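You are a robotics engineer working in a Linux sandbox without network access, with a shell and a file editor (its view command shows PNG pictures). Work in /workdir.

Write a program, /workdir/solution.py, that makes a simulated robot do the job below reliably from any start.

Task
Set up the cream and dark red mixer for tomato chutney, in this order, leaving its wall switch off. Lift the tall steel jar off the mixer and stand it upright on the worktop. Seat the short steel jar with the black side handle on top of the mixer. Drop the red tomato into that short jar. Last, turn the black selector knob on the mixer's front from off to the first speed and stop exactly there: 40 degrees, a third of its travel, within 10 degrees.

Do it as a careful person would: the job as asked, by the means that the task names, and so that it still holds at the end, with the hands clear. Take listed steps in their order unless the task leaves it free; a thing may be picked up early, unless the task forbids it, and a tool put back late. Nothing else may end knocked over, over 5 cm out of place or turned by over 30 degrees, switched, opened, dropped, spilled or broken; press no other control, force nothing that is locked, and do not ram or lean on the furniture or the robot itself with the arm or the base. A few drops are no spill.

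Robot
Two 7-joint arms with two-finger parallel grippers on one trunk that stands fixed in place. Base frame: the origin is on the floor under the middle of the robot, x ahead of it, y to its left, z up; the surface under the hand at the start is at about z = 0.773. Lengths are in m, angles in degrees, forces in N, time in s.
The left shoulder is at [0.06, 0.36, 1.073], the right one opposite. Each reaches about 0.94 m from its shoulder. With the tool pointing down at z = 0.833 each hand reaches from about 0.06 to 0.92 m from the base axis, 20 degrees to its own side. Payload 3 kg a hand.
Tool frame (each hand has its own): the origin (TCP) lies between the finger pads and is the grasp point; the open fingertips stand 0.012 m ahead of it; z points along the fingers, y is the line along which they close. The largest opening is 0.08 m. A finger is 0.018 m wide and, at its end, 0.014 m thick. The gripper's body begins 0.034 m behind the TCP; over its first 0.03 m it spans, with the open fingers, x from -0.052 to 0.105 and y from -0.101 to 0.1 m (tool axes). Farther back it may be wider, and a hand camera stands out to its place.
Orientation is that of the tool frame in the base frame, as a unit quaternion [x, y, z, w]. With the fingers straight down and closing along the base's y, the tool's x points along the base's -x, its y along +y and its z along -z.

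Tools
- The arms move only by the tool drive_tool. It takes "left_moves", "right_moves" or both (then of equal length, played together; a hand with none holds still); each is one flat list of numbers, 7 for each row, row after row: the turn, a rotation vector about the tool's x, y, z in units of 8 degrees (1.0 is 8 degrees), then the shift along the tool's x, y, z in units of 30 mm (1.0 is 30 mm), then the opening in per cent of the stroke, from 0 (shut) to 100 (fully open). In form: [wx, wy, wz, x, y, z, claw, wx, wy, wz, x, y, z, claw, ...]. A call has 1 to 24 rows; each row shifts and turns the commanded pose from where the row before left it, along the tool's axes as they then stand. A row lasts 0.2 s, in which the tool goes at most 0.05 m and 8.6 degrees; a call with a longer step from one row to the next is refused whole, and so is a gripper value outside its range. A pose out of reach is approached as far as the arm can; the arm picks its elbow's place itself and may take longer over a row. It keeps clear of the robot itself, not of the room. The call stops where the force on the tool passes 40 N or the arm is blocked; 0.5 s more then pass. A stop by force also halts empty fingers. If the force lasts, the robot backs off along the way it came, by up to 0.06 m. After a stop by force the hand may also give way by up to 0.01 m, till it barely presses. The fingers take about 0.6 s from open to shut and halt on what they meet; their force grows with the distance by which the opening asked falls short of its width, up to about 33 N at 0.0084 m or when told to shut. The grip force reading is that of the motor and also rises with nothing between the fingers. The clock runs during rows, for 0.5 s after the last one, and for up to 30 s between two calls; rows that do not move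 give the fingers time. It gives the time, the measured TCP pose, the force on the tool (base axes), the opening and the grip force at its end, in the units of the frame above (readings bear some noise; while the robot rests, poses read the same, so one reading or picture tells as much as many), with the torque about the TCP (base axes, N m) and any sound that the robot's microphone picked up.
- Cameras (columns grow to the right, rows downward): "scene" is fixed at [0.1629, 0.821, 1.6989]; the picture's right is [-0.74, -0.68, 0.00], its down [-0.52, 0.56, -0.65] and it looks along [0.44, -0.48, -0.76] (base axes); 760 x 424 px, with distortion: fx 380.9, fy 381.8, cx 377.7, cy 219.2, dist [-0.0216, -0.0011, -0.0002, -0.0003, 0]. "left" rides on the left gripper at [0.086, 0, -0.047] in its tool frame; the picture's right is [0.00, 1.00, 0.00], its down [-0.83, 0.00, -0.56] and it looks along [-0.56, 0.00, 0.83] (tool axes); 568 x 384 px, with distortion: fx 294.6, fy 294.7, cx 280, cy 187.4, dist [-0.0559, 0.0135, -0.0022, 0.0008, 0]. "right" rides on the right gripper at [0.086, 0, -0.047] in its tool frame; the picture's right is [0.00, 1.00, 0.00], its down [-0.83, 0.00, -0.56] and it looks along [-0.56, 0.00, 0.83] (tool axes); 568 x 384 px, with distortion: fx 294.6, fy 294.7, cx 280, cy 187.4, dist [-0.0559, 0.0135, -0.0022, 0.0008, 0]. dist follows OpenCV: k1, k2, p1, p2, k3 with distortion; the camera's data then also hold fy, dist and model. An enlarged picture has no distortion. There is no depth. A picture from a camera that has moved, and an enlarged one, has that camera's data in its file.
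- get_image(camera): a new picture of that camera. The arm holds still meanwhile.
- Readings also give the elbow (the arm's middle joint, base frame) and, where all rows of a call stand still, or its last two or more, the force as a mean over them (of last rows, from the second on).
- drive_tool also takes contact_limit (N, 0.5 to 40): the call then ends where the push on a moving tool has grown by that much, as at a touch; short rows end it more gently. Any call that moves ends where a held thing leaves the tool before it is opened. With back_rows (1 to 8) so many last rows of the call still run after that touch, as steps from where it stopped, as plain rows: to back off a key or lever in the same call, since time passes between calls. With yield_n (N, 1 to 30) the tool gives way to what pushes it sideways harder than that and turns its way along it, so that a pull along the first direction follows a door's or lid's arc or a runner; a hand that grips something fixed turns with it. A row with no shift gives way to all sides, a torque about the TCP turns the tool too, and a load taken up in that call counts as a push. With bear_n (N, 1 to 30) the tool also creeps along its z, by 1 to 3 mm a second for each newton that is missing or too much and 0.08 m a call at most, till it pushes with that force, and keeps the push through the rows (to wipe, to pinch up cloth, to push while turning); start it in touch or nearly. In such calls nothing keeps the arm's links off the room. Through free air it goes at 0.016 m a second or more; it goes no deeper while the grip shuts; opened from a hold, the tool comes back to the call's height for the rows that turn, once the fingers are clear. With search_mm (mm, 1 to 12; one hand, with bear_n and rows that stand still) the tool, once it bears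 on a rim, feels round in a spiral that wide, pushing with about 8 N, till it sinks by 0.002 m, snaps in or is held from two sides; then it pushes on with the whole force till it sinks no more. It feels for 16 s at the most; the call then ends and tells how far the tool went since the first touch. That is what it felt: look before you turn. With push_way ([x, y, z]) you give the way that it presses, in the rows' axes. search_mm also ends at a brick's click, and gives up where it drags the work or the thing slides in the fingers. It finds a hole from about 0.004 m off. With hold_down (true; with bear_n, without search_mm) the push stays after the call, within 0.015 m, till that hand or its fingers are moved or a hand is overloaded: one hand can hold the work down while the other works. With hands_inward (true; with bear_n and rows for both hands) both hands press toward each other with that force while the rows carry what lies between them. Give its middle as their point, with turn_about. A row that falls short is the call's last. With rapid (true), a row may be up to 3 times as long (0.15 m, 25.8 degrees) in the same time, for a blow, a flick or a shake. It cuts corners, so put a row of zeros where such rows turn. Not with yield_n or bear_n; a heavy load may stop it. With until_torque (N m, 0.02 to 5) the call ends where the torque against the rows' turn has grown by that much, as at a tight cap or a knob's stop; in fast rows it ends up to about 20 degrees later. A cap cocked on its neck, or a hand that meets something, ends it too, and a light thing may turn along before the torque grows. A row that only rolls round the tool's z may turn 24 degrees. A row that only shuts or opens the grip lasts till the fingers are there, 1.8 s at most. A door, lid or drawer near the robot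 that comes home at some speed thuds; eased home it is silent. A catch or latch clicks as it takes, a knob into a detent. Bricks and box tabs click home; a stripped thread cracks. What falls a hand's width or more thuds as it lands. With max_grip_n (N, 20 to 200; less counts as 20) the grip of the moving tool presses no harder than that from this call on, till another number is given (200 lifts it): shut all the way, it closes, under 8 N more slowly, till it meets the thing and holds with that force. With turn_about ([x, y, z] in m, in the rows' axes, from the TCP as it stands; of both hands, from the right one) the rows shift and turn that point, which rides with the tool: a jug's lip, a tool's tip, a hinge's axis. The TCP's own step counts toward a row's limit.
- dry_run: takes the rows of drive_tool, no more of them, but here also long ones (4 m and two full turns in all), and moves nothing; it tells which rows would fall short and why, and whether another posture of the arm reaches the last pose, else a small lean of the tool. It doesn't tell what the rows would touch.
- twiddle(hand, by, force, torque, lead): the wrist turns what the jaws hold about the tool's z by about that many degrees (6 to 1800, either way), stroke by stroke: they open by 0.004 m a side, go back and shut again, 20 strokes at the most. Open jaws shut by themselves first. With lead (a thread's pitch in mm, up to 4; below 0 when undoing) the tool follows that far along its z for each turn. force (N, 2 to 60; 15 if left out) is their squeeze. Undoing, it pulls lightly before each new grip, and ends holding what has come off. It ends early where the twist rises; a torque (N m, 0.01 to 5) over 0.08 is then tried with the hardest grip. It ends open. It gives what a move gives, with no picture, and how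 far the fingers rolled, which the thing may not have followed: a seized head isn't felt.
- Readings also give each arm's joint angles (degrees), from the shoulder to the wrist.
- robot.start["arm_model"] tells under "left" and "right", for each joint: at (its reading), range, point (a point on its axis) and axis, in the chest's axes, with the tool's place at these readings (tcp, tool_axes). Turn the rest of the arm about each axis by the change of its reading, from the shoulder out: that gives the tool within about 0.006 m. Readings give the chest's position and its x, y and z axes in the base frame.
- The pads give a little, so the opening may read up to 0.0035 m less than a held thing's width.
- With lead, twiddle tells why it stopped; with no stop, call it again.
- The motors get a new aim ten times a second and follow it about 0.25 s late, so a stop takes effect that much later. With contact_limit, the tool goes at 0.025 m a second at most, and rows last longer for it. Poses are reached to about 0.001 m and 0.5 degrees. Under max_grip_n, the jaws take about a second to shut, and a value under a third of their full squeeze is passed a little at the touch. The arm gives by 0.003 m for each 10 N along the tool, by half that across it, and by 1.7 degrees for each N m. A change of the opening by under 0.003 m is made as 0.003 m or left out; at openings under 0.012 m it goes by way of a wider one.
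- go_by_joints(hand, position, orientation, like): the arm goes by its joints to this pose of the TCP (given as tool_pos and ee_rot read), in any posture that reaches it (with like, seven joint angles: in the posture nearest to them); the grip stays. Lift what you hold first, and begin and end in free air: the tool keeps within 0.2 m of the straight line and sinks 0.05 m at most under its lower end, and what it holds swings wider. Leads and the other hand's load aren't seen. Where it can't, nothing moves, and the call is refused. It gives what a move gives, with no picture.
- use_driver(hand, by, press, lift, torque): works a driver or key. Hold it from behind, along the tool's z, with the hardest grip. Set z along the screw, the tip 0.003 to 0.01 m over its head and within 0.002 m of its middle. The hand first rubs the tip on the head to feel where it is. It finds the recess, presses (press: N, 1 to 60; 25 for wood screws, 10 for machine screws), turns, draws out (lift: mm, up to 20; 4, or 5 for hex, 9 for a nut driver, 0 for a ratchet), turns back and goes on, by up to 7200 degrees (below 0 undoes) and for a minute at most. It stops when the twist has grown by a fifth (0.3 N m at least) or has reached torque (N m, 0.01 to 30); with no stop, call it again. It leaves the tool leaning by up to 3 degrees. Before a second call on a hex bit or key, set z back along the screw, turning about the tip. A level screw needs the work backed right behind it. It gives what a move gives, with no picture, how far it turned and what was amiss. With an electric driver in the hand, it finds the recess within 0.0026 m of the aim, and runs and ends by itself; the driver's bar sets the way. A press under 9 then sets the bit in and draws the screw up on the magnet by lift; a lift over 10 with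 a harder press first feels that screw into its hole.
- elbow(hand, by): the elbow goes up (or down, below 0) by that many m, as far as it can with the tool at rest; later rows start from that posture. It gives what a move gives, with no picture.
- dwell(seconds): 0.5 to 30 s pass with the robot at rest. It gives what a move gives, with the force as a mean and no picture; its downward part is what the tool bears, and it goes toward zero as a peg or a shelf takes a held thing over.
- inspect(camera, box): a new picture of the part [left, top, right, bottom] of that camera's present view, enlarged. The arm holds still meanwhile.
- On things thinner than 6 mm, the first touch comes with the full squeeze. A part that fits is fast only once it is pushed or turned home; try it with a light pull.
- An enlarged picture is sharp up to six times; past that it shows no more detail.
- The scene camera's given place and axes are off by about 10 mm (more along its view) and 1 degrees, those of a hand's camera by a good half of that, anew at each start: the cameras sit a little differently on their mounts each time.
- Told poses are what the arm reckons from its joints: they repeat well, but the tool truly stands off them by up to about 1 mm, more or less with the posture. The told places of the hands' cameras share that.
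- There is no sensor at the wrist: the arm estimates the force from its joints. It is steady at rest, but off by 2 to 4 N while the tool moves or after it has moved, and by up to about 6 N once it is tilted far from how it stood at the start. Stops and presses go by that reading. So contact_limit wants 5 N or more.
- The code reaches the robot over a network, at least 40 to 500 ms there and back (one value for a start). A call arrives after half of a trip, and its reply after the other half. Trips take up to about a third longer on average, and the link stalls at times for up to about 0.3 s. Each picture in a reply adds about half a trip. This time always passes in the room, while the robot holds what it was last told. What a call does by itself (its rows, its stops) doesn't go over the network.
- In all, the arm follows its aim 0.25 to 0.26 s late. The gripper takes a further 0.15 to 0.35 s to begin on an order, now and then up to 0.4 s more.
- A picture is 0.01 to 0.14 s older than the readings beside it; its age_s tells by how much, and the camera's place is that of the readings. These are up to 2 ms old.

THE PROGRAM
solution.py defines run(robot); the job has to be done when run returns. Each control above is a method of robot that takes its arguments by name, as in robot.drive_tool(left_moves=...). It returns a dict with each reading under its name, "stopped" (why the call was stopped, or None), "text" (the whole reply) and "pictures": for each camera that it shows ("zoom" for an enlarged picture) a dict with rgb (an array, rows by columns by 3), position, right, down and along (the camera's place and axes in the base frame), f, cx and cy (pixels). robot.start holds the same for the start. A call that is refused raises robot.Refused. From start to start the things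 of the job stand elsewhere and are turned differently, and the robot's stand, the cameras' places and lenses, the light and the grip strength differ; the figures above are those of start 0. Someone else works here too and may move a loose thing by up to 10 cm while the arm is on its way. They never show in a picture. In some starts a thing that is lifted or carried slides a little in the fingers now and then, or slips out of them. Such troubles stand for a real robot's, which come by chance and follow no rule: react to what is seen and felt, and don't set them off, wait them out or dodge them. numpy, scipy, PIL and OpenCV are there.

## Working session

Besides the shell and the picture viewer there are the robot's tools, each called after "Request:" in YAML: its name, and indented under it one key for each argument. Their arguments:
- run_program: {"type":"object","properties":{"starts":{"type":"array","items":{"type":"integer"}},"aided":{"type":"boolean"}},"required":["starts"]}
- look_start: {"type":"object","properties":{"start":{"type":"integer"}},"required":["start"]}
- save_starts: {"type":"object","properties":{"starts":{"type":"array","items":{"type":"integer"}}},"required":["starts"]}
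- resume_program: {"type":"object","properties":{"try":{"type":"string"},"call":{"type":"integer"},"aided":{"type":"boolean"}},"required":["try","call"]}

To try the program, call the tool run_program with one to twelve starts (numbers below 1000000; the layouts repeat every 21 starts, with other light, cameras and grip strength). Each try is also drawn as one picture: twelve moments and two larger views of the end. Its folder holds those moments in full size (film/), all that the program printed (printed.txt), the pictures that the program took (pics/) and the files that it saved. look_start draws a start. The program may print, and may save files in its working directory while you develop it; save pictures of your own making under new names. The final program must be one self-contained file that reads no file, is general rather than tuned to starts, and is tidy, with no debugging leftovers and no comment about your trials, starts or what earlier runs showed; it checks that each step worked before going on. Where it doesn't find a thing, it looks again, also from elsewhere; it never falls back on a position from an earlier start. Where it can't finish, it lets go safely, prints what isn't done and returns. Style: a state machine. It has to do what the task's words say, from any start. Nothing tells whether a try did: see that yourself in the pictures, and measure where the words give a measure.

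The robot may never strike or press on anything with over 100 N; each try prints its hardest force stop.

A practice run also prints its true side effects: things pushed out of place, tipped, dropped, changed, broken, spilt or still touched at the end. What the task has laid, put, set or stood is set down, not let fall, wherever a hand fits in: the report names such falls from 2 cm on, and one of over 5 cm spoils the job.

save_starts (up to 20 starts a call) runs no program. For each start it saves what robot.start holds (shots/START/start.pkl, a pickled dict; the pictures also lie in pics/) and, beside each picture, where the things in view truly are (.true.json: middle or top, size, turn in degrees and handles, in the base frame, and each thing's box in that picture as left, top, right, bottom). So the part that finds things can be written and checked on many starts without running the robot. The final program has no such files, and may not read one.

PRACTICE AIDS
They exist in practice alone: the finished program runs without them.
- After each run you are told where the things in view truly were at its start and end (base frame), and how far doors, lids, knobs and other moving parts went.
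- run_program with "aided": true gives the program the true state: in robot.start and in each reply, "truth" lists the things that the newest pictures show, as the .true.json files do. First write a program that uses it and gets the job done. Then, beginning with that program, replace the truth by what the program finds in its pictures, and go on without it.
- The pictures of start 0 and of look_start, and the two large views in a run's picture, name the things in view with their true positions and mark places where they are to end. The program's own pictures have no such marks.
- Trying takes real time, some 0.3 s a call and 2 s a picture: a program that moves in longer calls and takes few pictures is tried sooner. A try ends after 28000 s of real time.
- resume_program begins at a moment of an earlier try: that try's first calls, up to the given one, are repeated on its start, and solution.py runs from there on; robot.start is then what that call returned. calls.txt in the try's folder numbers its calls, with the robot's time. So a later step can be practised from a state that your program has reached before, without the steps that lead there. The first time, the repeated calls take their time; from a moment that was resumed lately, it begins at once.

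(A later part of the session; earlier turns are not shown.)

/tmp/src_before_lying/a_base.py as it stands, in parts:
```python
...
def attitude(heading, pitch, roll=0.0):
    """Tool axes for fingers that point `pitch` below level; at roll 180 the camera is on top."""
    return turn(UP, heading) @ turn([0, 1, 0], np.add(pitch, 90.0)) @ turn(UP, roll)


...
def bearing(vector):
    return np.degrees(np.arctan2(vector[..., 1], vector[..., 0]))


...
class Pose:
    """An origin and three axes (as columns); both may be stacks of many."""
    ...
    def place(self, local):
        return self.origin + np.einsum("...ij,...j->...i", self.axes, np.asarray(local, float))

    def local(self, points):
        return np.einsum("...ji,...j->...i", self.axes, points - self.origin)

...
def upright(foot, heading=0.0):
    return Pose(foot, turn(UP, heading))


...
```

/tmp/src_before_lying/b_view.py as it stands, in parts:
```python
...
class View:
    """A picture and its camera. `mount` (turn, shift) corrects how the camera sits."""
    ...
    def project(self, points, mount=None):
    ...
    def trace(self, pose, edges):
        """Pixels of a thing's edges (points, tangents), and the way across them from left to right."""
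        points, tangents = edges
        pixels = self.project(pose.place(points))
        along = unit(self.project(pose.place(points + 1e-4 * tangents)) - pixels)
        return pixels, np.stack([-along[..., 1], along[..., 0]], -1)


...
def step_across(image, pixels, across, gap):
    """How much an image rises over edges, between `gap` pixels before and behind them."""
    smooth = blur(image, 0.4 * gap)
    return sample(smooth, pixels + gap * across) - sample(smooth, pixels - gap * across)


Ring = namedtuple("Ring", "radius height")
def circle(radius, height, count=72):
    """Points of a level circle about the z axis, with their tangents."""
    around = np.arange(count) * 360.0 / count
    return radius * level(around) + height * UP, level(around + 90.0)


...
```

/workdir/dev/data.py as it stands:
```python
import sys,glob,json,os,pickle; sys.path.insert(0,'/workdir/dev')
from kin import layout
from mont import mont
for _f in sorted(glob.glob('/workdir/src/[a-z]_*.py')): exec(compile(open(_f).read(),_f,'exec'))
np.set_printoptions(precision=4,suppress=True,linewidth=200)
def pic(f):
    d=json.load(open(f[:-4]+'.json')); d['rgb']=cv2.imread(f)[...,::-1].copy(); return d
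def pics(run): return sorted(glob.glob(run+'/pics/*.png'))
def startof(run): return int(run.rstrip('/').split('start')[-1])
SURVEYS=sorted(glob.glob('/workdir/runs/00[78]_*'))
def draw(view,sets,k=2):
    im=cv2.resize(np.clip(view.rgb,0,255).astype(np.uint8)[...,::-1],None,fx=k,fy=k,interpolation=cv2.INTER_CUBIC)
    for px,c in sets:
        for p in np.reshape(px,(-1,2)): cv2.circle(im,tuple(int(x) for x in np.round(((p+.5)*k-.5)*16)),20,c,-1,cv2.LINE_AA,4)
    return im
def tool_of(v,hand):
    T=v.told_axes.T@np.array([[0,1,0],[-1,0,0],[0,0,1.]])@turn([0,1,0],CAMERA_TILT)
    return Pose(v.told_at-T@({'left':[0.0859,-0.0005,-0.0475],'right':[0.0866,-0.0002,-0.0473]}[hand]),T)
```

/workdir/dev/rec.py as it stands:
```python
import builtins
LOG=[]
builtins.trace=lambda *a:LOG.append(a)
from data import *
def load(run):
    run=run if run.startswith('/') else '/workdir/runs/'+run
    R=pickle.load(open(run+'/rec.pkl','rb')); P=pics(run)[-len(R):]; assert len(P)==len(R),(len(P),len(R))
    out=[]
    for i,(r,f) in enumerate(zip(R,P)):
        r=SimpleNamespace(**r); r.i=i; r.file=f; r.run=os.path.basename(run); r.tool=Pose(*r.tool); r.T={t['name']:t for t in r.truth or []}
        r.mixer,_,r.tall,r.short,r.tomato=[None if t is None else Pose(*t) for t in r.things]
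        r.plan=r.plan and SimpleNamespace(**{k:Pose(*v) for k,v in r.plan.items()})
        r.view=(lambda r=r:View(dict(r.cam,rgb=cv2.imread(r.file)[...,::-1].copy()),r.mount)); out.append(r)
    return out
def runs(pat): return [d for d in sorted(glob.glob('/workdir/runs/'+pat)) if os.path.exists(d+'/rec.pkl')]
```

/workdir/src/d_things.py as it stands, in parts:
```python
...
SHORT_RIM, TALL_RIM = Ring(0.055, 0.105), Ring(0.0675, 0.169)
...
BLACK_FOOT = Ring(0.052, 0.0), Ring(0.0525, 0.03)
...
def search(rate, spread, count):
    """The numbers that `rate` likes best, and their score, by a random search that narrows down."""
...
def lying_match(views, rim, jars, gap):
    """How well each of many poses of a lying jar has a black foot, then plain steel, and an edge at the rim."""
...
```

Request:
run_program:
  starts: [462,463,464,465,466,467,468,469,470,471]

```text
start 462: the program ran to its end; ended at 372 s after 181 calls; force stops 0; side effects: none; picture: runs/091_start462/film.png
truly, at the start (base frame, m): tall mixer jar middle [0.861, -0.07, 1.018], turned 7.0 degrees; main worktop top [0.545, 0.698, 0.773], turned 7.0 degrees; small mixer jar middle [0.64, -0.106, 0.826], turned 91.0 degrees; mixer jar seat top [0.837, -0.073, 0.933], turned 7.0 degrees; ripe tomato middle [0.448, 0.106, 0.791], turned -83.0 degrees; mixer speed knob middle [0.726, -0.086, 0.841], turned to 0.0 degrees (shut 0.0, open 120.0); puri press lid middle [0.6, 0.375, 0.897], turned to 110.0 degrees (shut 0.0, open 110.0); kadhi ladle middle [0.908, 0.379, 1.248], turned -83.0 degrees; pressure cooker lid middle [0.622, -0.447, 1.069], turned 157.0 degrees; flour sieve middle [0.893, 0.495, 1.303], turned -83.0 degrees; tall mixer jar lid middle [0.837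, -0.073, 1.125], turned 7.0 degrees; brass pestle middle [0.692, 0.212, 0.861], turned 7.0 degrees; brass mortar middle [0.58, 0.229, 0.816], turned 7.0 degrees; coconut scraper crank middle [0.878, 0.314, 0.913], turned to -0.4 degrees (shut 0.0, open 360.0); peeled chikoo middle [0.688, 0.349, 0.796], turned 4.0 degrees; pressure cooker middle [0.633, -0.452, 0.97], turned 157.0 degrees
truly, at the end (base frame, m): tall mixer jar middle [0.357, 0.204, 0.858], turned 34.0 degrees; main worktop top [0.545, 0.698, 0.773], turned 7.0 degrees; small mixer jar middle [0.819, -0.056, 0.986], turned 128.0 degrees; mixer jar seat top [0.837, -0.073, 0.933], turned 7.0 degrees; mixer speed knob middle [0.726, -0.086, 0.841], turned to 40.8 degrees (shut 0.0, open 120.0); mixer grinder middle [0.837, -0.073, 0.864], turned -83.0 degrees; peppercorn cup middle [0.767, 0.1, 0.811], turned 12.0 degrees; mixer grinder plug middle [1.01, -0.193, 0.948], turned -83.0 degrees; pressure cooker lid middle [0.622, -0.447, 1.069], turned 157.0 degrees; brass pestle middle [0.692, 0.212, 0.861], turned 7.0 degrees; mixer wall switch middle [1.013, -0.273, 0.952], turned to -11.0 degrees (shut -11.0, open 11.0); pressure cooker middle [0.633, -0.452, 0.97], turned 157.0 degrees; mixer grinder cord middle [0.986, -0.152, 0.809]; brass mortar middle [0.58, 0.229, 0.816], turned 7.0 degrees
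truly, parts that move: mixer speed knob turns from 0 (shut) to 120 (open) degrees: 0 at the start, 0 to 41 on the way, 40.8 at the end; puri press lid turns from 0 (shut) to 110 (open) degrees: 110 at the start, 110 to 110 on the way, 110 at the end; coconut scraper crank turns from 0 (shut) to 360 (open) degrees: -0.4 at the start, -0.4 to -0.4 on the way, -0.4 at the end; mixer wall switch turns from -11 (shut) to 11 (open) degrees: -11 at the start, -11 to -11 on the way, -11 at the end; mixer coupler turns from 0 (shut) to 360 (open) degrees: -0 at the start, -0 to -0 on the way, -0 at the end; top ladle drawer slides from 0 (shut) to 430 (open) mm: 31.4 at the start, 31.4 to 31.4 on the way, 31.4 at the end; large burner knob turns from 0 (shut) to 160 (open) degrees: 0 at the start, 0 to 0 on the way, 0 at the end
Setback in take_short_jar: the short jar is no longer where it was

start 463: the program ran to its end; ended at 450 s after 264 calls; force stops 0; side effects: wet jar tipped; wet jar was dropped, not set down; picture: runs/091_start463/film.png
truly, at the start (base frame, m): tall mixer jar middle [0.841, -0.077, 1.015], turned -3.0 degrees; main worktop top [0.663, 0.735, 0.77], turned -3.0 degrees; small mixer jar middle [0.481, 0.034, 0.822], turned 24.0 degrees; mixer jar seat top [0.817, -0.075, 0.929], turned -3.0 degrees; ripe tomato middle [0.407, -0.101, 0.788], turned 14.0 degrees; mixer speed knob middle [0.705, -0.069, 0.837], turned to 0.0 degrees (shut 0.0, open 120.0); tall mixer jar lid middle [0.817, -0.075, 1.121], turned -3.0 degrees; pressure cooker lid middle [0.541, -0.407, 1.065], turned 147.0 degrees; pressure cooker middle [0.551, -0.413, 0.967], turned 147.0 degrees; mixer grinder middle [0.817, -0.075, 0.86], turned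 -93.0 degrees; puri press lid middle [0.661, 0.407, 0.893], turned to 110.0 degrees (shut 0.0, open 110.0); mixer grinder plug middle [0.967, -0.224, 0.944], turned -93.0 degrees; brass mortar middle [0.616, 0.267, 0.812], turned -3.0 degrees; mixer wall switch middle [0.956, -0.304, 0.949], turned to -11.0 degrees (shut -11.0, open 11.0); brass pestle middle [0.724, 0.23, 0.857], turned -3.0 degrees
truly, at the end (base frame, m): tall mixer jar middle [0.889, -0.09, 1.0], turned 14.0 degrees; main worktop top [0.663, 0.735, 0.77], turned -3.0 degrees; small mixer jar middle [0.481, 0.034, 0.822], turned 24.0 degrees; mixer jar seat top [0.817, -0.075, 0.929], turned -3.0 degrees; ripe tomato middle [0.407, -0.101, 0.788], turned 14.0 degrees; mixer speed knob middle [0.705, -0.069, 0.837], turned to 0.0 degrees (shut 0.0, open 120.0)
truly, parts that move: mixer speed knob turns from 0 (shut) to 120 (open) degrees: 0 at the start, 0 to 0 on the way, 0 at the end; puri press lid turns from 0 (shut) to 110 (open) degrees: 110 at the start, 110 to 110 on the way, 110 at the end; mixer wall switch turns from -11 (shut) to 11 (open) degrees: -11 at the start, -11 to -11 on the way, -11 at the end; coconut scraper crank turns from 0 (shut) to 360 (open) degrees: -0.4 at the start, -0.4 to -0.4 on the way, -0.4 at the end; mixer coupler turns from 0 (shut) to 360 (open) degrees: -2.8 at the start, -2.8 to -2.8 on the way, -2.8 at the end
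Setback in stand_tall_jar: a move was stopped
Setback in choose_step: nothing was found to stand the tall jar on the worktop
Setback in choose_step: nothing was found to stand the tall jar on the worktop
Setback in choose_step: nothing was found to stand the tall jar on the worktop
Setback in choose_step: nothing was found to stand the tall jar on the worktop
Setback in choose_step: nothing was found to stand the tall jar on the worktop
Setback in choose_step: nothing was found to stand the tall jar on the worktop
Setback in choose_step: nothing was found to stand the tall jar on the worktop
Setback in choose_step: nothing was found to stand the tall jar on the worktop
Setback in choose_step: nothing was found to stand the tall jar on the worktop
Setback in choose_step: nothing was found to stand the tall jar on the worktop
Setback in choose_step: nothing was found to stand the tall jar on the worktop
Setback in choose_step: nothing was found to stand the tall jar on the worktop
Setback in choose_step: nothing was found to stand the tall jar on the worktop
Not done: stand the tall jar on the worktop
Not done: seat the short jar on the mixer
Not done: drop the tomato into the short jar
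Not done: turn the knob to the first speed

start 464: the program ran to its end; ended at 347 s after 156 calls; force stops 0; side effects: none; picture: runs/091_start464/film.png
truly, at the start (base frame, m): tall mixer jar middle [0.797, -0.192, 1.029], turned -4.0 degrees; main worktop top [0.635, 0.623, 0.784], turned -4.0 degrees; small mixer jar middle [0.416, 0.118, 0.837], turned -129.0 degrees; mixer jar seat top [0.772, -0.19, 0.944], turned -4.0 degrees; ripe tomato middle [0.482, -0.121, 0.802], turned -58.0 degrees; mixer speed knob middle [0.661, -0.181, 0.852], turned to 0.0 degrees (shut 0.0, open 120.0); tall mixer jar lid middle [0.772, -0.19, 1.136], turned -4.0 degrees; mixer grinder middle [0.772, -0.19, 0.875], turned -94.0 degrees; puri press lid middle [0.627, 0.296, 0.908], turned to 110.0 degrees (shut 0.0, open 110.0); mixer grinder plug middle [0.919, -0.342, 0.959], turned -94.0 degrees; pressure cooker lid middle [0.489, -0.515, 1.08], turned 146.0 degrees; mixer wall switch middle [0.907, -0.421, 0.963], turned to -11.0 degrees (shut -11.0, open 11.0); pressure cooker middle [0.499, -0.522, 0.981], turned 146.0 degrees; kadhi ladle middle [0.929, 0.239, 1.259], turned -94.0 degrees; peppercorn cup middle [0.737, -0.007, 0.822], turned 1.0 degrees; flour sieve middle [0.937, 0.356, 1.314], turned -94.0 degrees
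truly, at the end (base frame, m): tall mixer jar middle [0.36, -0.026, 0.869], turned 31.0 degrees; main worktop top [0.635, 0.623, 0.784], turned -4.0 degrees; small mixer jar middle [0.757, -0.209, 0.997], turned -130.0 degrees; mixer jar seat top [0.772, -0.19, 0.944], turned -4.0 degrees; ripe tomato middle [0.79, -0.197, 0.997], turned -36.0 degrees; mixer speed knob middle [0.661, -0.181, 0.852], turned to 39.8 degrees (shut 0.0, open 120.0); mixer grinder middle [0.772, -0.19, 0.875], turned -94.0 degrees; tall mixer jar lid middle [0.339, -0.038, 0.976], turned 31.0 degrees; peppercorn cup middle [0.737, -0.007, 0.822], turned 1.0 degrees; mixer grinder plug middle [0.919, -0.342, 0.959], turned -94.0 degrees; pressure cooker lid middle [0.489, -0.515, 1.08], turned 146.0 degrees; brass pestle middle [0.686, 0.118, 0.872], turned -4.0 degrees; mixer wall switch middle [0.907, -0.421, 0.963], turned to -11.0 degrees (shut -11.0, open 11.0); pressure cooker middle [0.499, -0.522, 0.981], turned 146.0 degrees; mixer grinder cord middle [0.904, -0.297, 0.82]; brass mortar middle [0.579, 0.156, 0.827], turned -4.0 degrees
truly, parts that move: mixer speed knob turns from 0 (shut) to 120 (open) degrees: 0 at the start, 0 to 39.8 on the way, 39.8 at the end; puri press lid turns from 0 (shut) to 110 (open) degrees: 110 at the start, 110 to 110 on the way, 110 at the end; mixer wall switch turns from -11 (shut) to 11 (open) degrees: -11 at the start, -11 to -11 on the way, -11 at the end; coconut scraper crank turns from 0 (shut) to 360 (open) degrees: -0.4 at the start, -0.4 to -0.4 on the way, -0.4 at the end; mixer coupler turns from 0 (shut) to 360 (open) degrees: -0 at the start, -0 to -0 on the way, -0 at the end

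start 465: the program ran to its end; ended at 449 s after 189 calls; force stops 0; side effects: none; picture: runs/091_start465/film.png
truly, at the start (base frame, m): tall mixer jar middle [0.859, -0.198, 1.024], turned -2.0 degrees; main worktop top [0.656, 0.607, 0.779], turned -2.0 degrees; small mixer jar middle [0.478, -0.027, 0.832], turned 152.0 degrees; mixer jar seat top [0.835, -0.198, 0.939], turned -2.0 degrees; ripe tomato middle [0.369, -0.272, 0.797], turned 106.0 degrees; mixer speed knob middle [0.723, -0.195, 0.847], turned to 0.0 degrees (shut 0.0, open 120.0); puri press lid middle [0.665, 0.28, 0.903], turned to 110.0 degrees (shut 0.0, open 110.0); kadhi ladle middle [0.97, 0.239, 1.254], turned -92.0 degrees; flour sieve middle [0.972, 0.356, 1.309], turned -92.0 degrees; tall mixer jar lid middle [0.835, -0.198, 1.131], turned -2.0 degrees; pressure cooker lid middle [0.569, -0.537, 1.075], turned 148.0 degrees; brass pestle middle [0.733, 0.105, 0.867], turned -2.0 degrees; brass mortar middle [0.624, 0.138, 0.822], turned -2.0 degrees; bhaji masher middle [0.973, 0.473, 1.262], turned -92.0 degrees; puri press lever middle [0.676, 0.582, 0.955], turned to 120.0 degrees (shut 0.0, open 120.0)
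truly, at the end (base frame, m): tall mixer jar middle [0.437, 0.148, 0.864], turned 41.0 degrees; main worktop top [0.656, 0.607, 0.779], turned -2.0 degrees; small mixer jar middle [0.812, -0.188, 0.992], turned 159.0 degrees; mixer jar seat top [0.835, -0.198, 0.939], turned -2.0 degrees; ripe tomato middle [0.817, -0.208, 0.993], turned 165.0 degrees; mixer speed knob middle [0.723, -0.195, 0.847], turned to 40.1 degrees (shut 0.0, open 120.0); mixer grinder middle [0.835, -0.198, 0.87], turned -92.0 degrees; peppercorn cup middle [0.79, -0.016, 0.817], turned 4.0 degrees; mixer grinder plug middle [0.989, -0.342, 0.954], turned -92.0 degrees; pressure cooker lid middle [0.569, -0.537, 1.075], turned 148.0 degrees; brass pestle middle [0.733, 0.105, 0.867], turned -2.0 degrees; pressure cooker middle [0.579, -0.543, 0.976], turned 148.0 degrees; mixer wall switch middle [0.981, -0.422, 0.959], turned to -11.0 degrees (shut -11.0, open 11.0); mixer grinder cord middle [0.971, -0.298, 0.815]; tall mixer jar lid middle [0.419, 0.132, 0.971], turned 41.0 degrees; brass mortar middle [0.624, 0.138, 0.822], turned -2.0 degrees
truly, parts that move: mixer speed knob turns from 0 (shut) to 120 (open) degrees: 0 at the start, 0 to 40.1 on the way, 40.1 at the end; puri press lid turns from 0 (shut) to 110 (open) degrees: 110 at the start, 110 to 110 on the way, 110 at the end; puri press lever turns from 0 (shut) to 120 (open) degrees: 120 at the start, 120 to 120 on the way, 120 at the end; mixer wall switch turns from -11 (shut) to 11 (open) degrees: -11 at the start, -11 to -11 on the way, -11 at the end; coconut scraper crank turns from 0 (shut) to 360 (open) degrees: -0.4 at the start, -0.4 to -0.4 on the way, -0.4 at the end; mixer coupler turns from 0 (shut) to 360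 (open) degrees: -0 at the start, -0 to -0 on the way, -0 at the end; top ladle drawer slides from 0 (shut) to 430 (open) mm: 0 at the start, 0 to 0 on the way, 0 at the end; middle ladle drawer slides from 0 (shut) to 430 (open) mm: 71.8 at the start, 71.8 to 71.8 on the way, 71.8 at the end
Setback in drop_tomato: a move was stopped

start 466: the program ran to its end; ended at 395 s after 183 calls; force stops 0; side effects: none; picture: runs/091_start466/film.png
truly, at the start (base frame, m): tall mixer jar middle [0.91, -0.352, 1.018], turned 0.0 degrees; main worktop top [0.683, 0.447, 0.773], turned 0.0 degrees; small mixer jar middle [0.472, -0.108, 0.826], turned 104.0 degrees; mixer jar seat top [0.885, -0.353, 0.933], turned 0.0 degrees; ripe tomato middle [0.464, -0.418, 0.791], turned -169.0 degrees; mixer speed knob middle [0.774, -0.353, 0.841], turned to 0.0 degrees (shut 0.0, open 120.0); pressure cooker lid middle [0.63, -0.7, 1.069], turned 150.0 degrees; puri press lid middle [0.701, 0.12, 0.897], turned to 110.0 degrees (shut 0.0, open 110.0)
truly, at the end (base frame, m): tall mixer jar middle [0.644, -0.174, 0.858], turned 3.0 degrees; main worktop top [0.683, 0.447, 0.773], turned 0.0 degrees; small mixer jar middle [0.867, -0.337, 0.986], turned 138.0 degrees; mixer jar seat top [0.885, -0.353, 0.933], turned 0.0 degrees; ripe tomato middle [0.899, -0.341, 0.986], turned 161.0 degrees; mixer speed knob middle [0.774, -0.353, 0.841], turned to 39.9 degrees (shut 0.0, open 120.0); tall mixer jar lid middle [0.62, -0.175, 0.965], turned 3.0 degrees; mixer grinder middle [0.885, -0.353, 0.864], turned -90.0 degrees; mixer grinder plug middle [1.044, -0.492, 0.948], turned -90.0 degrees; pressure cooker lid middle [0.63, -0.7, 1.069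], turned 150.0 degrees; peppercorn cup middle [0.836, -0.173, 0.811], turned 6.0 degrees; pressure cooker middle [0.64, -0.706, 0.97], turned 150.0 degrees; mixer wall switch middle [1.038, -0.572, 0.953], turned to -11.0 degrees (shut -11.0, open 11.0); mixer grinder cord middle [1.025, -0.448, 0.809]; brass pestle middle [0.774, -0.053, 0.861], turned 0.0 degrees
truly, parts that move: mixer speed knob turns from 0 (shut) to 120 (open) degrees: 0 at the start, 0 to 39.9 on the way, 39.9 at the end; puri press lid turns from 0 (shut) to 110 (open) degrees: 110 at the start, 110 to 110 on the way, 110 at the end; mixer wall switch turns from -11 (shut) to 11 (open) degrees: -11 at the start, -11 to -11 on the way, -11 at the end; coconut scraper crank turns from 0 (shut) to 360 (open) degrees: -0.4 at the start, -0.4 to -0.4 on the way, -0.4 at the end; mixer coupler turns from 0 (shut) to 360 (open) degrees: 0 at the start, 0 to 0 on the way, 0 at the end; top ladle drawer slides from 0 (shut) to 430 (open) mm: 51 at the start, 51 to 51 on the way, 51 at the end; large burner knob turns from 0 (shut) to 160 (open) degrees: 0 at the start, 0 to 0 on the way, 0 at the end
Setback in take_short_jar: the short jar is no longer where it was

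start 467: the program ran to its end; ended at 329 s after 155 calls; force stops 0; side effects: none; picture: runs/091_start467/film.png
truly, at the start (base frame, m): tall mixer jar middle [0.846, -0.383, 1.014], turned -5.0 degrees; main worktop top [0.686, 0.432, 0.769], turned -5.0 degrees; small mixer jar middle [0.549, -0.261, 0.822], turned 53.0 degrees; ripe tomato middle [0.368, -0.182, 0.787], turned 158.0 degrees; mixer speed knob middle [0.711, -0.372, 0.837], turned to 0.0 degrees (shut 0.0, open 120.0); puri press lid middle [0.677, 0.105, 0.893], turned to 110.0 degrees (shut 0.0, open 110.0); tall mixer jar lid middle [0.822, -0.381, 1.12], turned -5.0 degrees; kadhi ladle middle [0.98, 0.048, 1.244], turned -95.0 degrees; flour sieve middle [0.988, 0.165, 1.299], turned -95.0 degrees; pressure cooker lid middle [0.539, -0.706, 1.064], turned 145.0 degrees; puri press lever middle [0.704, 0.406, 0.945], turned to 120.0 degrees (shut 0.0, open 120.0); brass pestle middle [0.736, -0.073, 0.856], turned -5.0 degrees; brass mortar middle [0.629, -0.035, 0.812], turned -5.0 degrees; bhaji masher middle [0.995, 0.282, 1.252], turned -95.0 degrees; pressure cooker middle [0.548, -0.713, 0.966], turned 145.0 degrees; peeled chikoo middle [0.758, 0.062, 0.792], turned -8.0 degrees
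truly, at the end (base frame, m): tall mixer jar middle [0.434, -0.474, 0.854], turned -20.0 degrees; main worktop top [0.686, 0.432, 0.769], turned -5.0 degrees; small mixer jar middle [0.821, -0.356, 0.982], turned 94.0 degrees; mixer speed knob middle [0.711, -0.372, 0.837], turned to 40.0 degrees (shut 0.0, open 120.0); mixer grinder middle [0.822, -0.381, 0.86], turned -95.0 degrees; tall mixer jar lid middle [0.411, -0.466, 0.96], turned -20.0 degrees; peppercorn cup middle [0.787, -0.198, 0.807], turned 1.0 degrees; mixer grinder plug middle [0.968, -0.533, 0.944], turned -95.0 degrees; pressure cooker lid middle [0.539, -0.706, 1.064], turned 145.0 degrees; mixer wall switch middle [0.956, -0.612, 0.948], turned to -11.0 degrees (shut -11.0, open 11.0); brass pestle middle [0.736, -0.073, 0.856], turned -5.0 degrees; pressure cooker middle [0.548, -0.713, 0.966], turned 145.0 degrees; mixer grinder cord middle [0.953, -0.488, 0.805]; brass mortar middle [0.629, -0.035, 0.812], turned -5.0 degrees
truly, parts that move: mixer speed knob turns from 0 (shut) to 120 (open) degrees: 0 at the start, 0 to 40 on the way, 40 at the end; puri press lid turns from 0 (shut) to 110 (open) degrees: 110 at the start, 110 to 110 on the way, 110 at the end; puri press lever turns from 0 (shut) to 120 (open) degrees: 120 at the start, 120 to 120 on the way, 120 at the end; mixer wall switch turns from -11 (shut) to 11 (open) degrees: -11 at the start, -11 to -11 on the way, -11 at the end; coconut scraper crank turns from 0 (shut) to 360 (open) degrees: -0.4 at the start, -0.4 to -0.4 on the way, -0.4 at the end; large burner knob turns from 0 (shut) to 160 (open) degrees: 0 at the start, 0 to 0 on the way, 0 at the end; mixer coupler turns from 0 (shut) to 360 (open) degrees: -0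 at the start, -0 to -0 on the way, -0 at the end; top ladle drawer slides from 0 (shut) to 430 (open) mm: 0 at the start, 0 to 0 on the way, 0 at the end

start 468: the program ran to its end; ended at 361 s after 181 calls; force stops 0; side effects: none; picture: runs/091_start468/film.png
truly, at the start (base frame, m): tall mixer jar middle [0.86, -0.05, 1.026], turned 4.0 degrees; main worktop top [0.577, 0.732, 0.781], turned 4.0 degrees; small mixer jar middle [0.55, -0.13, 0.833], turned 154.0 degrees; ripe tomato middle [0.342, 0.166, 0.799], turned 113.0 degrees; mixer speed knob middle [0.725, -0.06, 0.849], turned to 0.0 degrees (shut 0.0, open 120.0); pressure cooker lid middle [0.606, -0.416, 1.076], turned 154.0 degrees; tall mixer jar lid middle [0.836, -0.052, 1.132], turned 4.0 degrees; puri press lid middle [0.619, 0.406, 0.904], turned to 110.0 degrees (shut 0.0, open 110.0); pressure cooker middle [0.616, -0.421, 0.978], turned 154.0 degrees; brass mortar middle [0.592, 0.261, 0.824], turned 4.0 degrees; brass pestle middle [0.704, 0.24, 0.868], turned 4.0 degrees
truly, at the end (base frame, m): tall mixer jar middle [0.5, 0.138, 0.866], turned -12.0 degrees; main worktop top [0.577, 0.732, 0.781], turned 4.0 degrees; small mixer jar middle [0.812, -0.057, 0.993], turned -175.0 degrees; mixer speed knob middle [0.725, -0.059, 0.849], turned to 42.6 degrees (shut 0.0, open 120.0); mixer grinder middle [0.836, -0.051, 0.872], turned -86.0 degrees; tall mixer jar lid middle [0.477, 0.144, 0.972], turned -12.0 degrees; peppercorn cup middle [0.774, 0.124, 0.818], turned 10.0 degrees; mixer grinder plug middle [1.004, -0.179, 0.956], turned -86.0 degrees; pressure cooker lid middle [0.606, -0.416, 1.076], turned 154.0 degrees; brass pestle middle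 [0.704, 0.24, 0.868], turned 4.0 degrees; mixer wall switch middle [1.004, -0.26, 0.96], turned to -11.0 degrees (shut -11.0, open 11.0); pressure cooker middle [0.616, -0.421, 0.978], turned 154.0 degrees; mixer grinder cord middle [0.982, -0.137, 0.816]; brass mortar middle [0.592, 0.261, 0.824], turned 4.0 degrees
truly, parts that move: mixer speed knob turns from 0 (shut) to 120 (open) degrees: 0 at the start, 0 to 42.7 on the way, 42.6 at the end; puri press lid turns from 0 (shut) to 110 (open) degrees: 110 at the start, 110 to 110 on the way, 110 at the end; mixer wall switch turns from -11 (shut) to 11 (open) degrees: -11 at the start, -11 to -11 on the way, -11 at the end; coconut scraper crank turns from 0 (shut) to 360 (open) degrees: -0.4 at the start, -0.4 to -0.4 on the way, -0.4 at the end; top ladle drawer slides from 0 (shut) to 430 (open) mm: 0 at the start, 0 to 0 on the way, 0 at the end; mixer coupler turns from 0 (shut) to 360 (open) degrees: -0 at the start, -0 to -0 on the way, -0 at the end; large burner knob turns from 0 (shut) to 160 (open) degrees: 0 at the start, 0 to 0 on the way, 0 at the end
Setback in take_short_jar: the short jar is no longer where it was

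start 469: the program ran to its end; ended at 350 s after 155 calls; force stops 0; side effects: none; picture: runs/091_start469/film.png
truly, at the start (base frame, m): tall mixer jar middle [0.928, -0.369, 1.018], turned -5.0 degrees; main worktop top [0.772, 0.447, 0.773], turned -5.0 degrees; small mixer jar middle [0.52, -0.357, 0.825], turned -159.0 degrees; mixer jar seat top [0.903, -0.367, 0.933], turned -5.0 degrees; ripe tomato middle [0.478, -0.119, 0.791], turned -144.0 degrees; mixer speed knob middle [0.792, -0.357, 0.841], turned to 0.0 degrees (shut 0.0, open 120.0); pressure cooker lid middle [0.618, -0.69, 1.068], turned 145.0 degrees
truly, at the end (base frame, m): tall mixer jar middle [0.7, -0.173, 0.858], turned -17.0 degrees; main worktop top [0.772, 0.447, 0.773], turned -5.0 degrees; small mixer jar middle [0.883, -0.377, 0.985], turned -149.0 degrees; mixer jar seat top [0.903, -0.367, 0.933], turned -5.0 degrees; ripe tomato middle [0.916, -0.383, 0.987], turned -116.0 degrees; mixer speed knob middle [0.792, -0.358, 0.841], turned to 40.0 degrees (shut 0.0, open 120.0); tall mixer jar lid middle [0.676, -0.166, 0.964], turned -17.0 degrees; mixer grinder middle [0.903, -0.367, 0.864], turned -95.0 degrees; mixer grinder plug middle [1.049, -0.52, 0.948], turned -95.0 degrees; pressure cooker lid middle [0.618, -0.69, 1.068], turned 145.0 degrees; peppercorn cup middle [0.869, -0.183, 0.81], turned 1.0 degrees; pressure cooker middle [0.628, -0.697, 0.97], turned 145.0 degrees; mixer wall switch middle [1.036, -0.599, 0.952], turned to -11.0 degrees (shut -11.0, open 11.0); mixer grinder cord middle [1.034, -0.474, 0.809]; brass pestle middle [0.819, -0.058, 0.86], turned -5.0 degrees
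truly, parts that move: mixer speed knob turns from 0 (shut) to 120 (open) degrees: 0 at the start, 0 to 40 on the way, 40 at the end; mixer wall switch turns from -11 (shut) to 11 (open) degrees: -11 at the start, -11 to -11 on the way, -11 at the end; coconut scraper crank turns from 0 (shut) to 360 (open) degrees: -0.4 at the start, -0.4 to -0.4 on the way, -0.4 at the end; puri press lid turns from 0 (shut) to 110 (open) degrees: 110 at the start, 110 to 110 on the way, 110 at the end; mixer coupler turns from 0 (shut) to 360 (open) degrees: 0 at the start, 0 to 0 on the way, 0 at the end; top ladle drawer slides from 0 (shut) to 430 (open) mm: 67.2 at the start, 67.2 to 67.2 on the way, 67.2 at the end

start 470: the program ran to its end; ended at 383 s after 184 calls; force stops 0; side effects: none; picture: runs/091_start470/film.png
truly, at the start (base frame, m): tall mixer jar middle [0.816, -0.235, 1.016], turned -3.0 degrees; main worktop top [0.64, 0.577, 0.771], turned -3.0 degrees; small mixer jar middle [0.395, -0.007, 0.823], turned -157.0 degrees; mixer jar seat top [0.792, -0.234, 0.931], turned -3.0 degrees; ripe tomato middle [0.27, -0.257, 0.789], turned -155.0 degrees; mixer speed knob middle [0.68, -0.227, 0.839], turned to 0.0 degrees (shut 0.0, open 120.0); tall mixer jar lid middle [0.792, -0.234, 1.122], turned -3.0 degrees; pressure cooker lid middle [0.515, -0.564, 1.066], turned 147.0 degrees; pressure cooker middle [0.525, -0.571, 0.968], turned 147.0 degrees; puri press lid middle [0.638, 0.249, 0.895], turned to 110.0 degrees (shut 0.0, open 110.0); mixer grinder middle [0.792, -0.234, 0.862], turned -93.0 degrees; mixer grinder plug middle [0.941, -0.383, 0.946], turned -93.0 degrees; mixer wall switch middle [0.93, -0.463,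 0.95], turned to -11.0 degrees (shut -11.0, open 11.0); kadhi ladle middle [0.941, 0.198, 1.245], turned -93.0 degrees; brass mortar middle [0.592, 0.109, 0.814], turned -3.0 degrees; brass pestle middle [0.7, 0.072, 0.858], turned -3.0 degrees
truly, at the end (base frame, m): tall mixer jar middle [0.581, -0.053, 0.856], turned 18.0 degrees; main worktop top [0.64, 0.577, 0.771], turned -3.0 degrees; small mixer jar middle [0.775, -0.25, 0.983], turned -135.0 degrees; mixer jar seat top [0.792, -0.234, 0.931], turned -3.0 degrees; mixer speed knob middle [0.68, -0.227, 0.839], turned to 40.2 degrees (shut 0.0, open 120.0); tall mixer jar lid middle [0.558, -0.06, 0.962], turned 18.0 degrees; mixer grinder middle [0.792, -0.234, 0.862], turned -93.0 degrees; mixer grinder plug middle [0.941, -0.383, 0.946], turned -93.0 degrees; pressure cooker lid middle [0.515, -0.564, 1.066], turned 147.0 degrees; peppercorn cup middle [0.753, -0.051, 0.809], turned 2.0 degrees; mixer wall switch middle [0.93, -0.463, 0.95], turned to -11.0 degrees (shut -11.0, open 11.0); pressure cooker middle [0.525, -0.571, 0.968], turned 147.0 degrees; mixer grinder cord middle [0.925, -0.338, 0.807]; brass pestle middle [0.7, 0.072, 0.858], turned -3.0 degrees
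truly, parts that move: mixer speed knob turns from 0 (shut) to 120 (open) degrees: 0 at the start, 0 to 40.2 on the way, 40.2 at the end; puri press lid turns from 0 (shut) to 110 (open) degrees: 110 at the start, 110 to 110 on the way, 110 at the end; mixer wall switch turns from -11 (shut) to 11 (open) degrees: -11 at the start, -11 to -11 on the way, -11 at the end; coconut scraper crank turns from 0 (shut) to 360 (open) degrees: -0.4 at the start, -0.4 to -0.4 on the way, -0.4 at the end; mixer coupler turns from 0 (shut) to 360 (open) degrees: 0 at the start, 0 to 0 on the way, 0 at the end; top ladle drawer slides from 0 (shut) to 430 (open) mm: 0 at the start, 0 to 0 on the way, 0 at the end; middle ladle drawer slides from 0 (shut) to 430 (open) mm: 81.9 at the start, 81.9 to 81.9 on the way, 81.9 at the end
Setback in take_short_jar: the short jar is no longer where it was

start 471: the program ran to its end; ended at 321 s after 156 calls; force stops 0; side effects: none; picture: runs/091_start471/film.png
truly, at the start (base frame, m): tall mixer jar middle [0.86, 0.08, 1.029], turned 5.0 degrees; main worktop top [0.563, 0.856, 0.783], turned 5.0 degrees; small mixer jar middle [0.581, 0.22, 0.836], turned 135.0 degrees; ripe tomato middle [0.398, 0.306, 0.801], turned 40.0 degrees; mixer speed knob middle [0.725, 0.067, 0.851], turned to 0.0 degrees (shut 0.0, open 120.0); pressure cooker lid middle [0.612, -0.291, 1.079], turned 155.0 degrees; tea pan middle [0.668, -0.56, 0.966], turned -175.0 degrees; small burner knob middle [0.503, -0.576, 0.841], turned to 0.0 degrees (shut 0.0, open 160.0); large burner knob middle [0.486, -0.4, 0.841], turned to 0.0 degrees (shut 0.0, open 160.0); pressure cooker middle [0.623, -0.296, 0.981], turned 155.0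 degrees; puri press lid middle [0.61, 0.532, 0.907], turned to 110.0 degrees (shut 0.0, open 110.0); medium burner knob middle [0.519, -0.751, 0.841], turned to 0.0 degrees (shut 0.0, open 160.0); small mixer jar lid middle [0.392, 0.539, 0.804], turned 5.0 degrees; brass mortar middle [0.586, 0.386, 0.826], turned 5.0 degrees
truly, at the end (base frame, m): tall mixer jar middle [0.431, -0.102, 0.869], turned 3.0 degrees; main worktop top [0.563, 0.856, 0.783], turned 5.0 degrees; small mixer jar middle [0.842, 0.1, 0.996], turned 72.0 degrees; mixer speed knob middle [0.725, 0.067, 0.851], turned to 37.5 degrees (shut 0.0, open 120.0); mixer grinder middle [0.836, 0.078, 0.874], turned -85.0 degrees; tall mixer jar lid middle [0.406, -0.103, 0.975], turned 3.0 degrees; mixer grinder plug middle [1.006, -0.047, 0.958], turned -85.0 degrees; pressure cooker lid middle [0.612, -0.291, 1.079], turned 155.0 degrees; peppercorn cup middle [0.77, 0.252, 0.821], turned 11.0 degrees; pressure cooker middle [0.623, -0.296, 0.981], turned 155.0 degrees; mixer wall switch middle [1.007, -0.128, 0.963], turned to -11.0 degrees (shut -11.0, open 11.0); mixer grinder cord middle [0.983, -0.005, 0.819]; brass pestle middle [0.699, 0.366, 0.871], turned 5.0 degrees
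truly, parts that move: mixer speed knob turns from 0 (shut) to 120 (open) degrees: 0 at the start, 0 to 37.5 on the way, 37.5 at the end; small burner knob turns from 0 (shut) to 160 (open) degrees: 0 at the start, 0 to 0 on the way, 0 at the end; large burner knob turns from 0 (shut) to 160 (open) degrees: 0 at the start, 0 to 0 on the way, 0 at the end; puri press lid turns from 0 (shut) to 110 (open) degrees: 110 at the start, 110 to 110 on the way, 110 at the end; medium burner knob turns from 0 (shut) to 160 (open) degrees: 0 at the start, 0 to 0 on the way, 0 at the end; mixer wall switch turns from -11 (shut) to 11 (open) degrees: -11 at the start, -11 to -11 on the way, -11 at the end; coconut scraper crank turns from 0 (shut) to 360 (open) degrees: -0.4 at the start, -0.4 to -0.4 on the way, -0.4 at the end; top ladle drawer slides from 0 (shut) to 430 (open) mm: 0 at the start, 0 to 0 on the way, 0 at the end
```

```bash
cd /workdir/dev; cat /tmp/tom.py; PYTHONPATH=.:$PYTHONPATH python /tmp/tom.py 091_start462 091_start467 091_start468 091_start470 091_start471; cat > /tmp/lean.py <<'E'
from rec import *
rows=[]
for r in ('091_start463','070_start457'):
    P=[p for p in pics('/workdir/runs/'+r) if 'zoom' not in p][-8:]
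    f=sorted(glob.glob('/workdir/runs/'+r+'/film/*'))
    print(f[-3:])
    sc=cv2.imread([x for x in f if 'scene' in x or True][-1]); 
    rows.append(np.hstack([cv2.imread(P[0])[:300,100:460],cv2.imread(P[1])[:300,100:460],cv2.resize(cv2.imread('/workdir/runs/'+r+'/film.png')[680:880,100:400],(450,300))]))
cv2.imwrite('/tmp/lean.png',np.vstack(rows))
E
PYTHONPATH=.:$PYTHONPATH python /tmp/lean.py >/dev/null;  awk '{print $1,$2,$4}' ../runs/091_start463/calls.txt | sed -n 28,42p | tr '\n' ';'
```

```text
from rec import *
ims=[]
for r in sys.argv[1:]:
    P=pics('/workdir/runs/'+r)
    im=cv2.imread(P[-12])[70:310,164:404].copy(); cv2.putText(im,r,(4,16),0,0.5,(0,255,255),1); ims.append(im)
cv2.imwrite('/tmp/tom2.png',np.hstack(ims))
28 25.2 get_image;29 58.0 go_by_joints;30 59.4 drive_tool;31 63.7 drive_tool;32 65.8 drive_tool;33 68.0 drive_tool;34 69.8 drive_tool;35 71.4 drive_tool;36 73.4 drive_tool;37 74.6 drive_tool;38 76.0 drive_tool;39 77.7 go_by_joints;40 77.8 get_image;41 79.5 go_by_joints;42 79.5 get_image;
```

View /tmp/tom2.png

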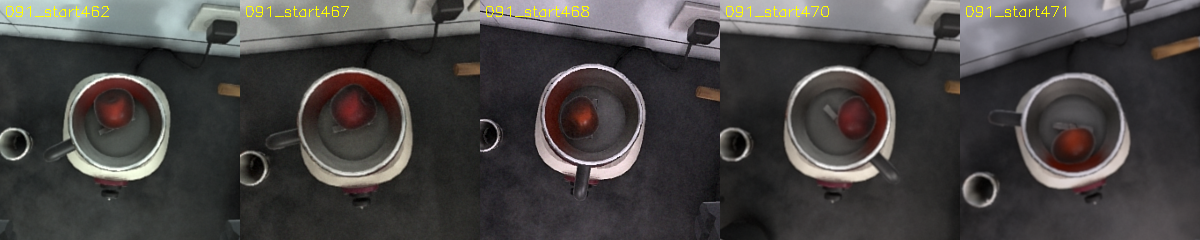

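View /tmp/lean.png

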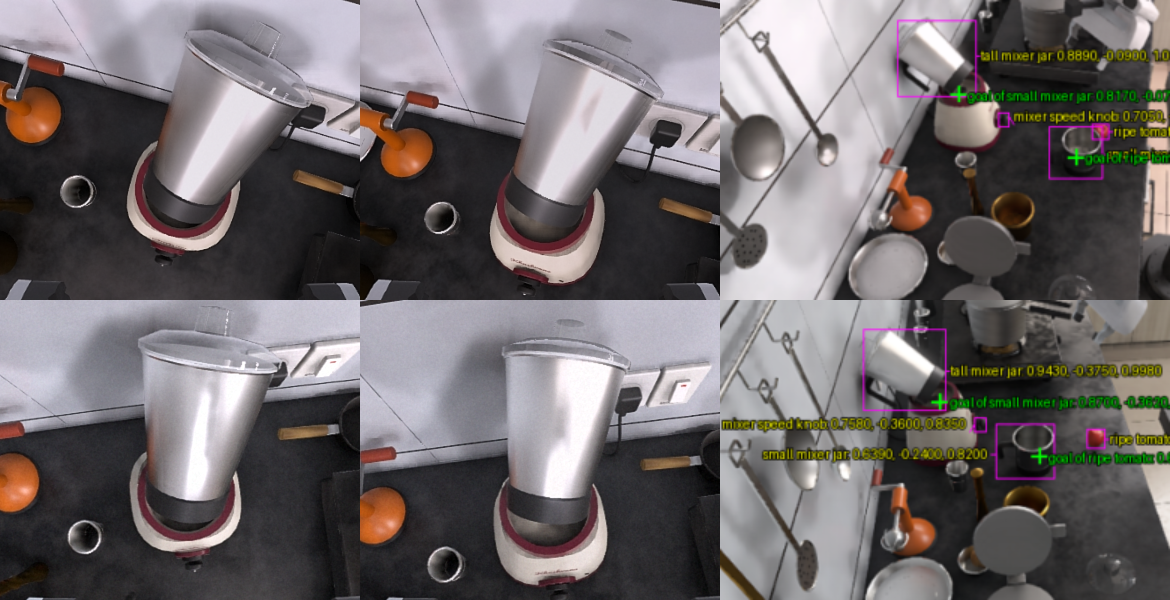

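```bash
cd /workdir/dev; rm -rf /tmp/src_v4; cp -r ../src /tmp/src_v4; grep -n "def step_across" -A8 ../src/b_view.py; grep -n "def trace" -A7 ../src/b_view.py; grep -n "^def circle" -A5 ../src/*.py | cut -d- -f3-; grep -n "^SEAT\|^COLLAR" ../src/*.py; cat > /tmp/le.py <<'E'
from rec import *
import time
def tipped(edge, heading, tilt):
    return Pose(edge, attitude(heading, tilt - 90.0, 180.0)) @ upright([BLACK_FOOT[0].radius, 0.0, 0.0])
def find_leaning_jar(views, seat):
    def jars(x):
        return tipped(seat.place(x[..., :3]), seat.heading + x[..., 3], 50.0 + x[..., 4])
    def rate(x, gap):
        edge = [part[bearing(circle(*TALL_RIM)[0]) ** 2 < 70 ** 2] for part in circle(*TALL_RIM)]
        sharp = [np.tanh(np.abs(step_across(view.shade, *view.trace(jars(x)[:, None], edge), gap)) / 0.3).mean(1) for view in views]
        return lying_match(views, TALL_RIM, jars(x), 0.003 * gap) + 0.5 * np.mean(sharp, 0)
    x, score = search(rate, [0.02, 0.02, 0.004, 25.0, 8.0], 20000)
    print(score, x, lying_match(views, TALL_RIM, jars(x[None]), 0.004))
    return jars(x)
ims=[]
for r,seat,yaw,mid in (('091_start463',[0.817,-0.075,0.929],-3,[0.889,-0.09,1.0]),('070_start457',[0.87,-0.362,0.927],-1,[0.943,-0.375,0.998]),('071_start448',[0.904,-0.367,0.933],-5,None),('058_start223',[0.808,-0.375,0.943],-1,None)):
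    P=[p for p in pics('/workdir/runs/'+r) if 'zoom' not in p][-8:-6]; V=[View(pic(p),np.zeros(6)) for p in P]
    t=time.time(); S=upright(np.array(seat),yaw); jar=find_leaning_jar(V,S); print(r,round(time.time()-t,1),jar.place([-.0245,0,.085]),mid,S.local(jar.place([.07,0,.172])))
    if mid:
        for v in V:
            im=draw(v,[(v.project(jar.place(circle(*g,24)[0])),(0,255,0)) for g in (TALL_RIM,BLACK_FOOT[1],Ring(0.017,0.21))],2)
            ims.append(cv2.resize(cv2.getRectSubPix(im,(520,520),tuple(map(float,2*v.project(jar.place([0,0,.1]))))),(300,300),interpolation=cv2.INTER_AREA))
cv2.imwrite('/tmp/ly.png',np.hstack(ims))
E
PYTHONPATH=.:$PYTHONPATH python /tmp/le.py
```

```text
80:def step_across(image, pixels, across, gap):
81-    """How much an image rises over edges, between `gap` pixels before and behind them."""
82-    smooth = blur(image, 0.4 * gap)
83-    return sample(smooth, pixels + gap * across) - sample(smooth, pixels - gap * across)
84-
85-
86-Ring = namedtuple("Ring", "radius height")
87-
88-
64:    def trace(self, pose, edges):
65-        """Pixels of a thing's edges (points, tangents), and the way across them from left to right."""
66-        points, tangents = edges
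67-        pixels = self.project(pose.place(points))
68-        along = unit(self.project(pose.place(points + 1e-4 * tangents)) - pixels)
69-        return pixels, np.stack([-along[..., 1], along[..., 0]], -1)
70-
71-
../src/b_view.py:89:def circle(radius, height, count=72):
    """Points of a level circle about the z axis, with their tangents."""
    around = np.arange(count) * 360.0 / count
    return radius * level(around) + height * UP, level(around + 90.0)


../src/c_mixer.py:6:SEAT_HEIGHT = 0.160
../src/c_mixer.py:7:SEAT_PLAY = 0.009
../src/c_mixer.py:8:COLLAR_TOP = 0.182
../src/c_mixer.py:11:COLLAR_FOOT, PLINTH_TOP = Ring(0.0679, 0.1595), Ring(0.1011, 0.0321)
0.9825542 [  0.03    -0.0101  -0.0114 -16.4405   3.4214] [0.599]
091_start463 1.3 [ 0.8953 -0.104   0.9904] [0.889, -0.09, 1.0] [ 0.0927 -0.0286  0.1891]
0.904099 [  0.0183  -0.0145   0.0003 -17.1949   5.9901] [0.5554]
070_start457 1.2 [ 0.9404 -0.394   0.9976] [0.943, -0.375, 0.998] [ 0.0893 -0.0364  0.1976]
0.27132368 [-0.0465 -0.0932  0.0037 96.9494 -0.7243] [0.1084]
071_start448 1.3 [ 0.848  -0.4093  1.013 ] None [-0.0526 -0.0428  0.2084]
0.50947595 [-0.0399 -0.1277 -0.043  78.1233  7.7318] [0.2308]
058_start223 1.3 [ 0.7786 -0.4462  0.9687] None [-0.0234 -0.0491  0.152 ]
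```

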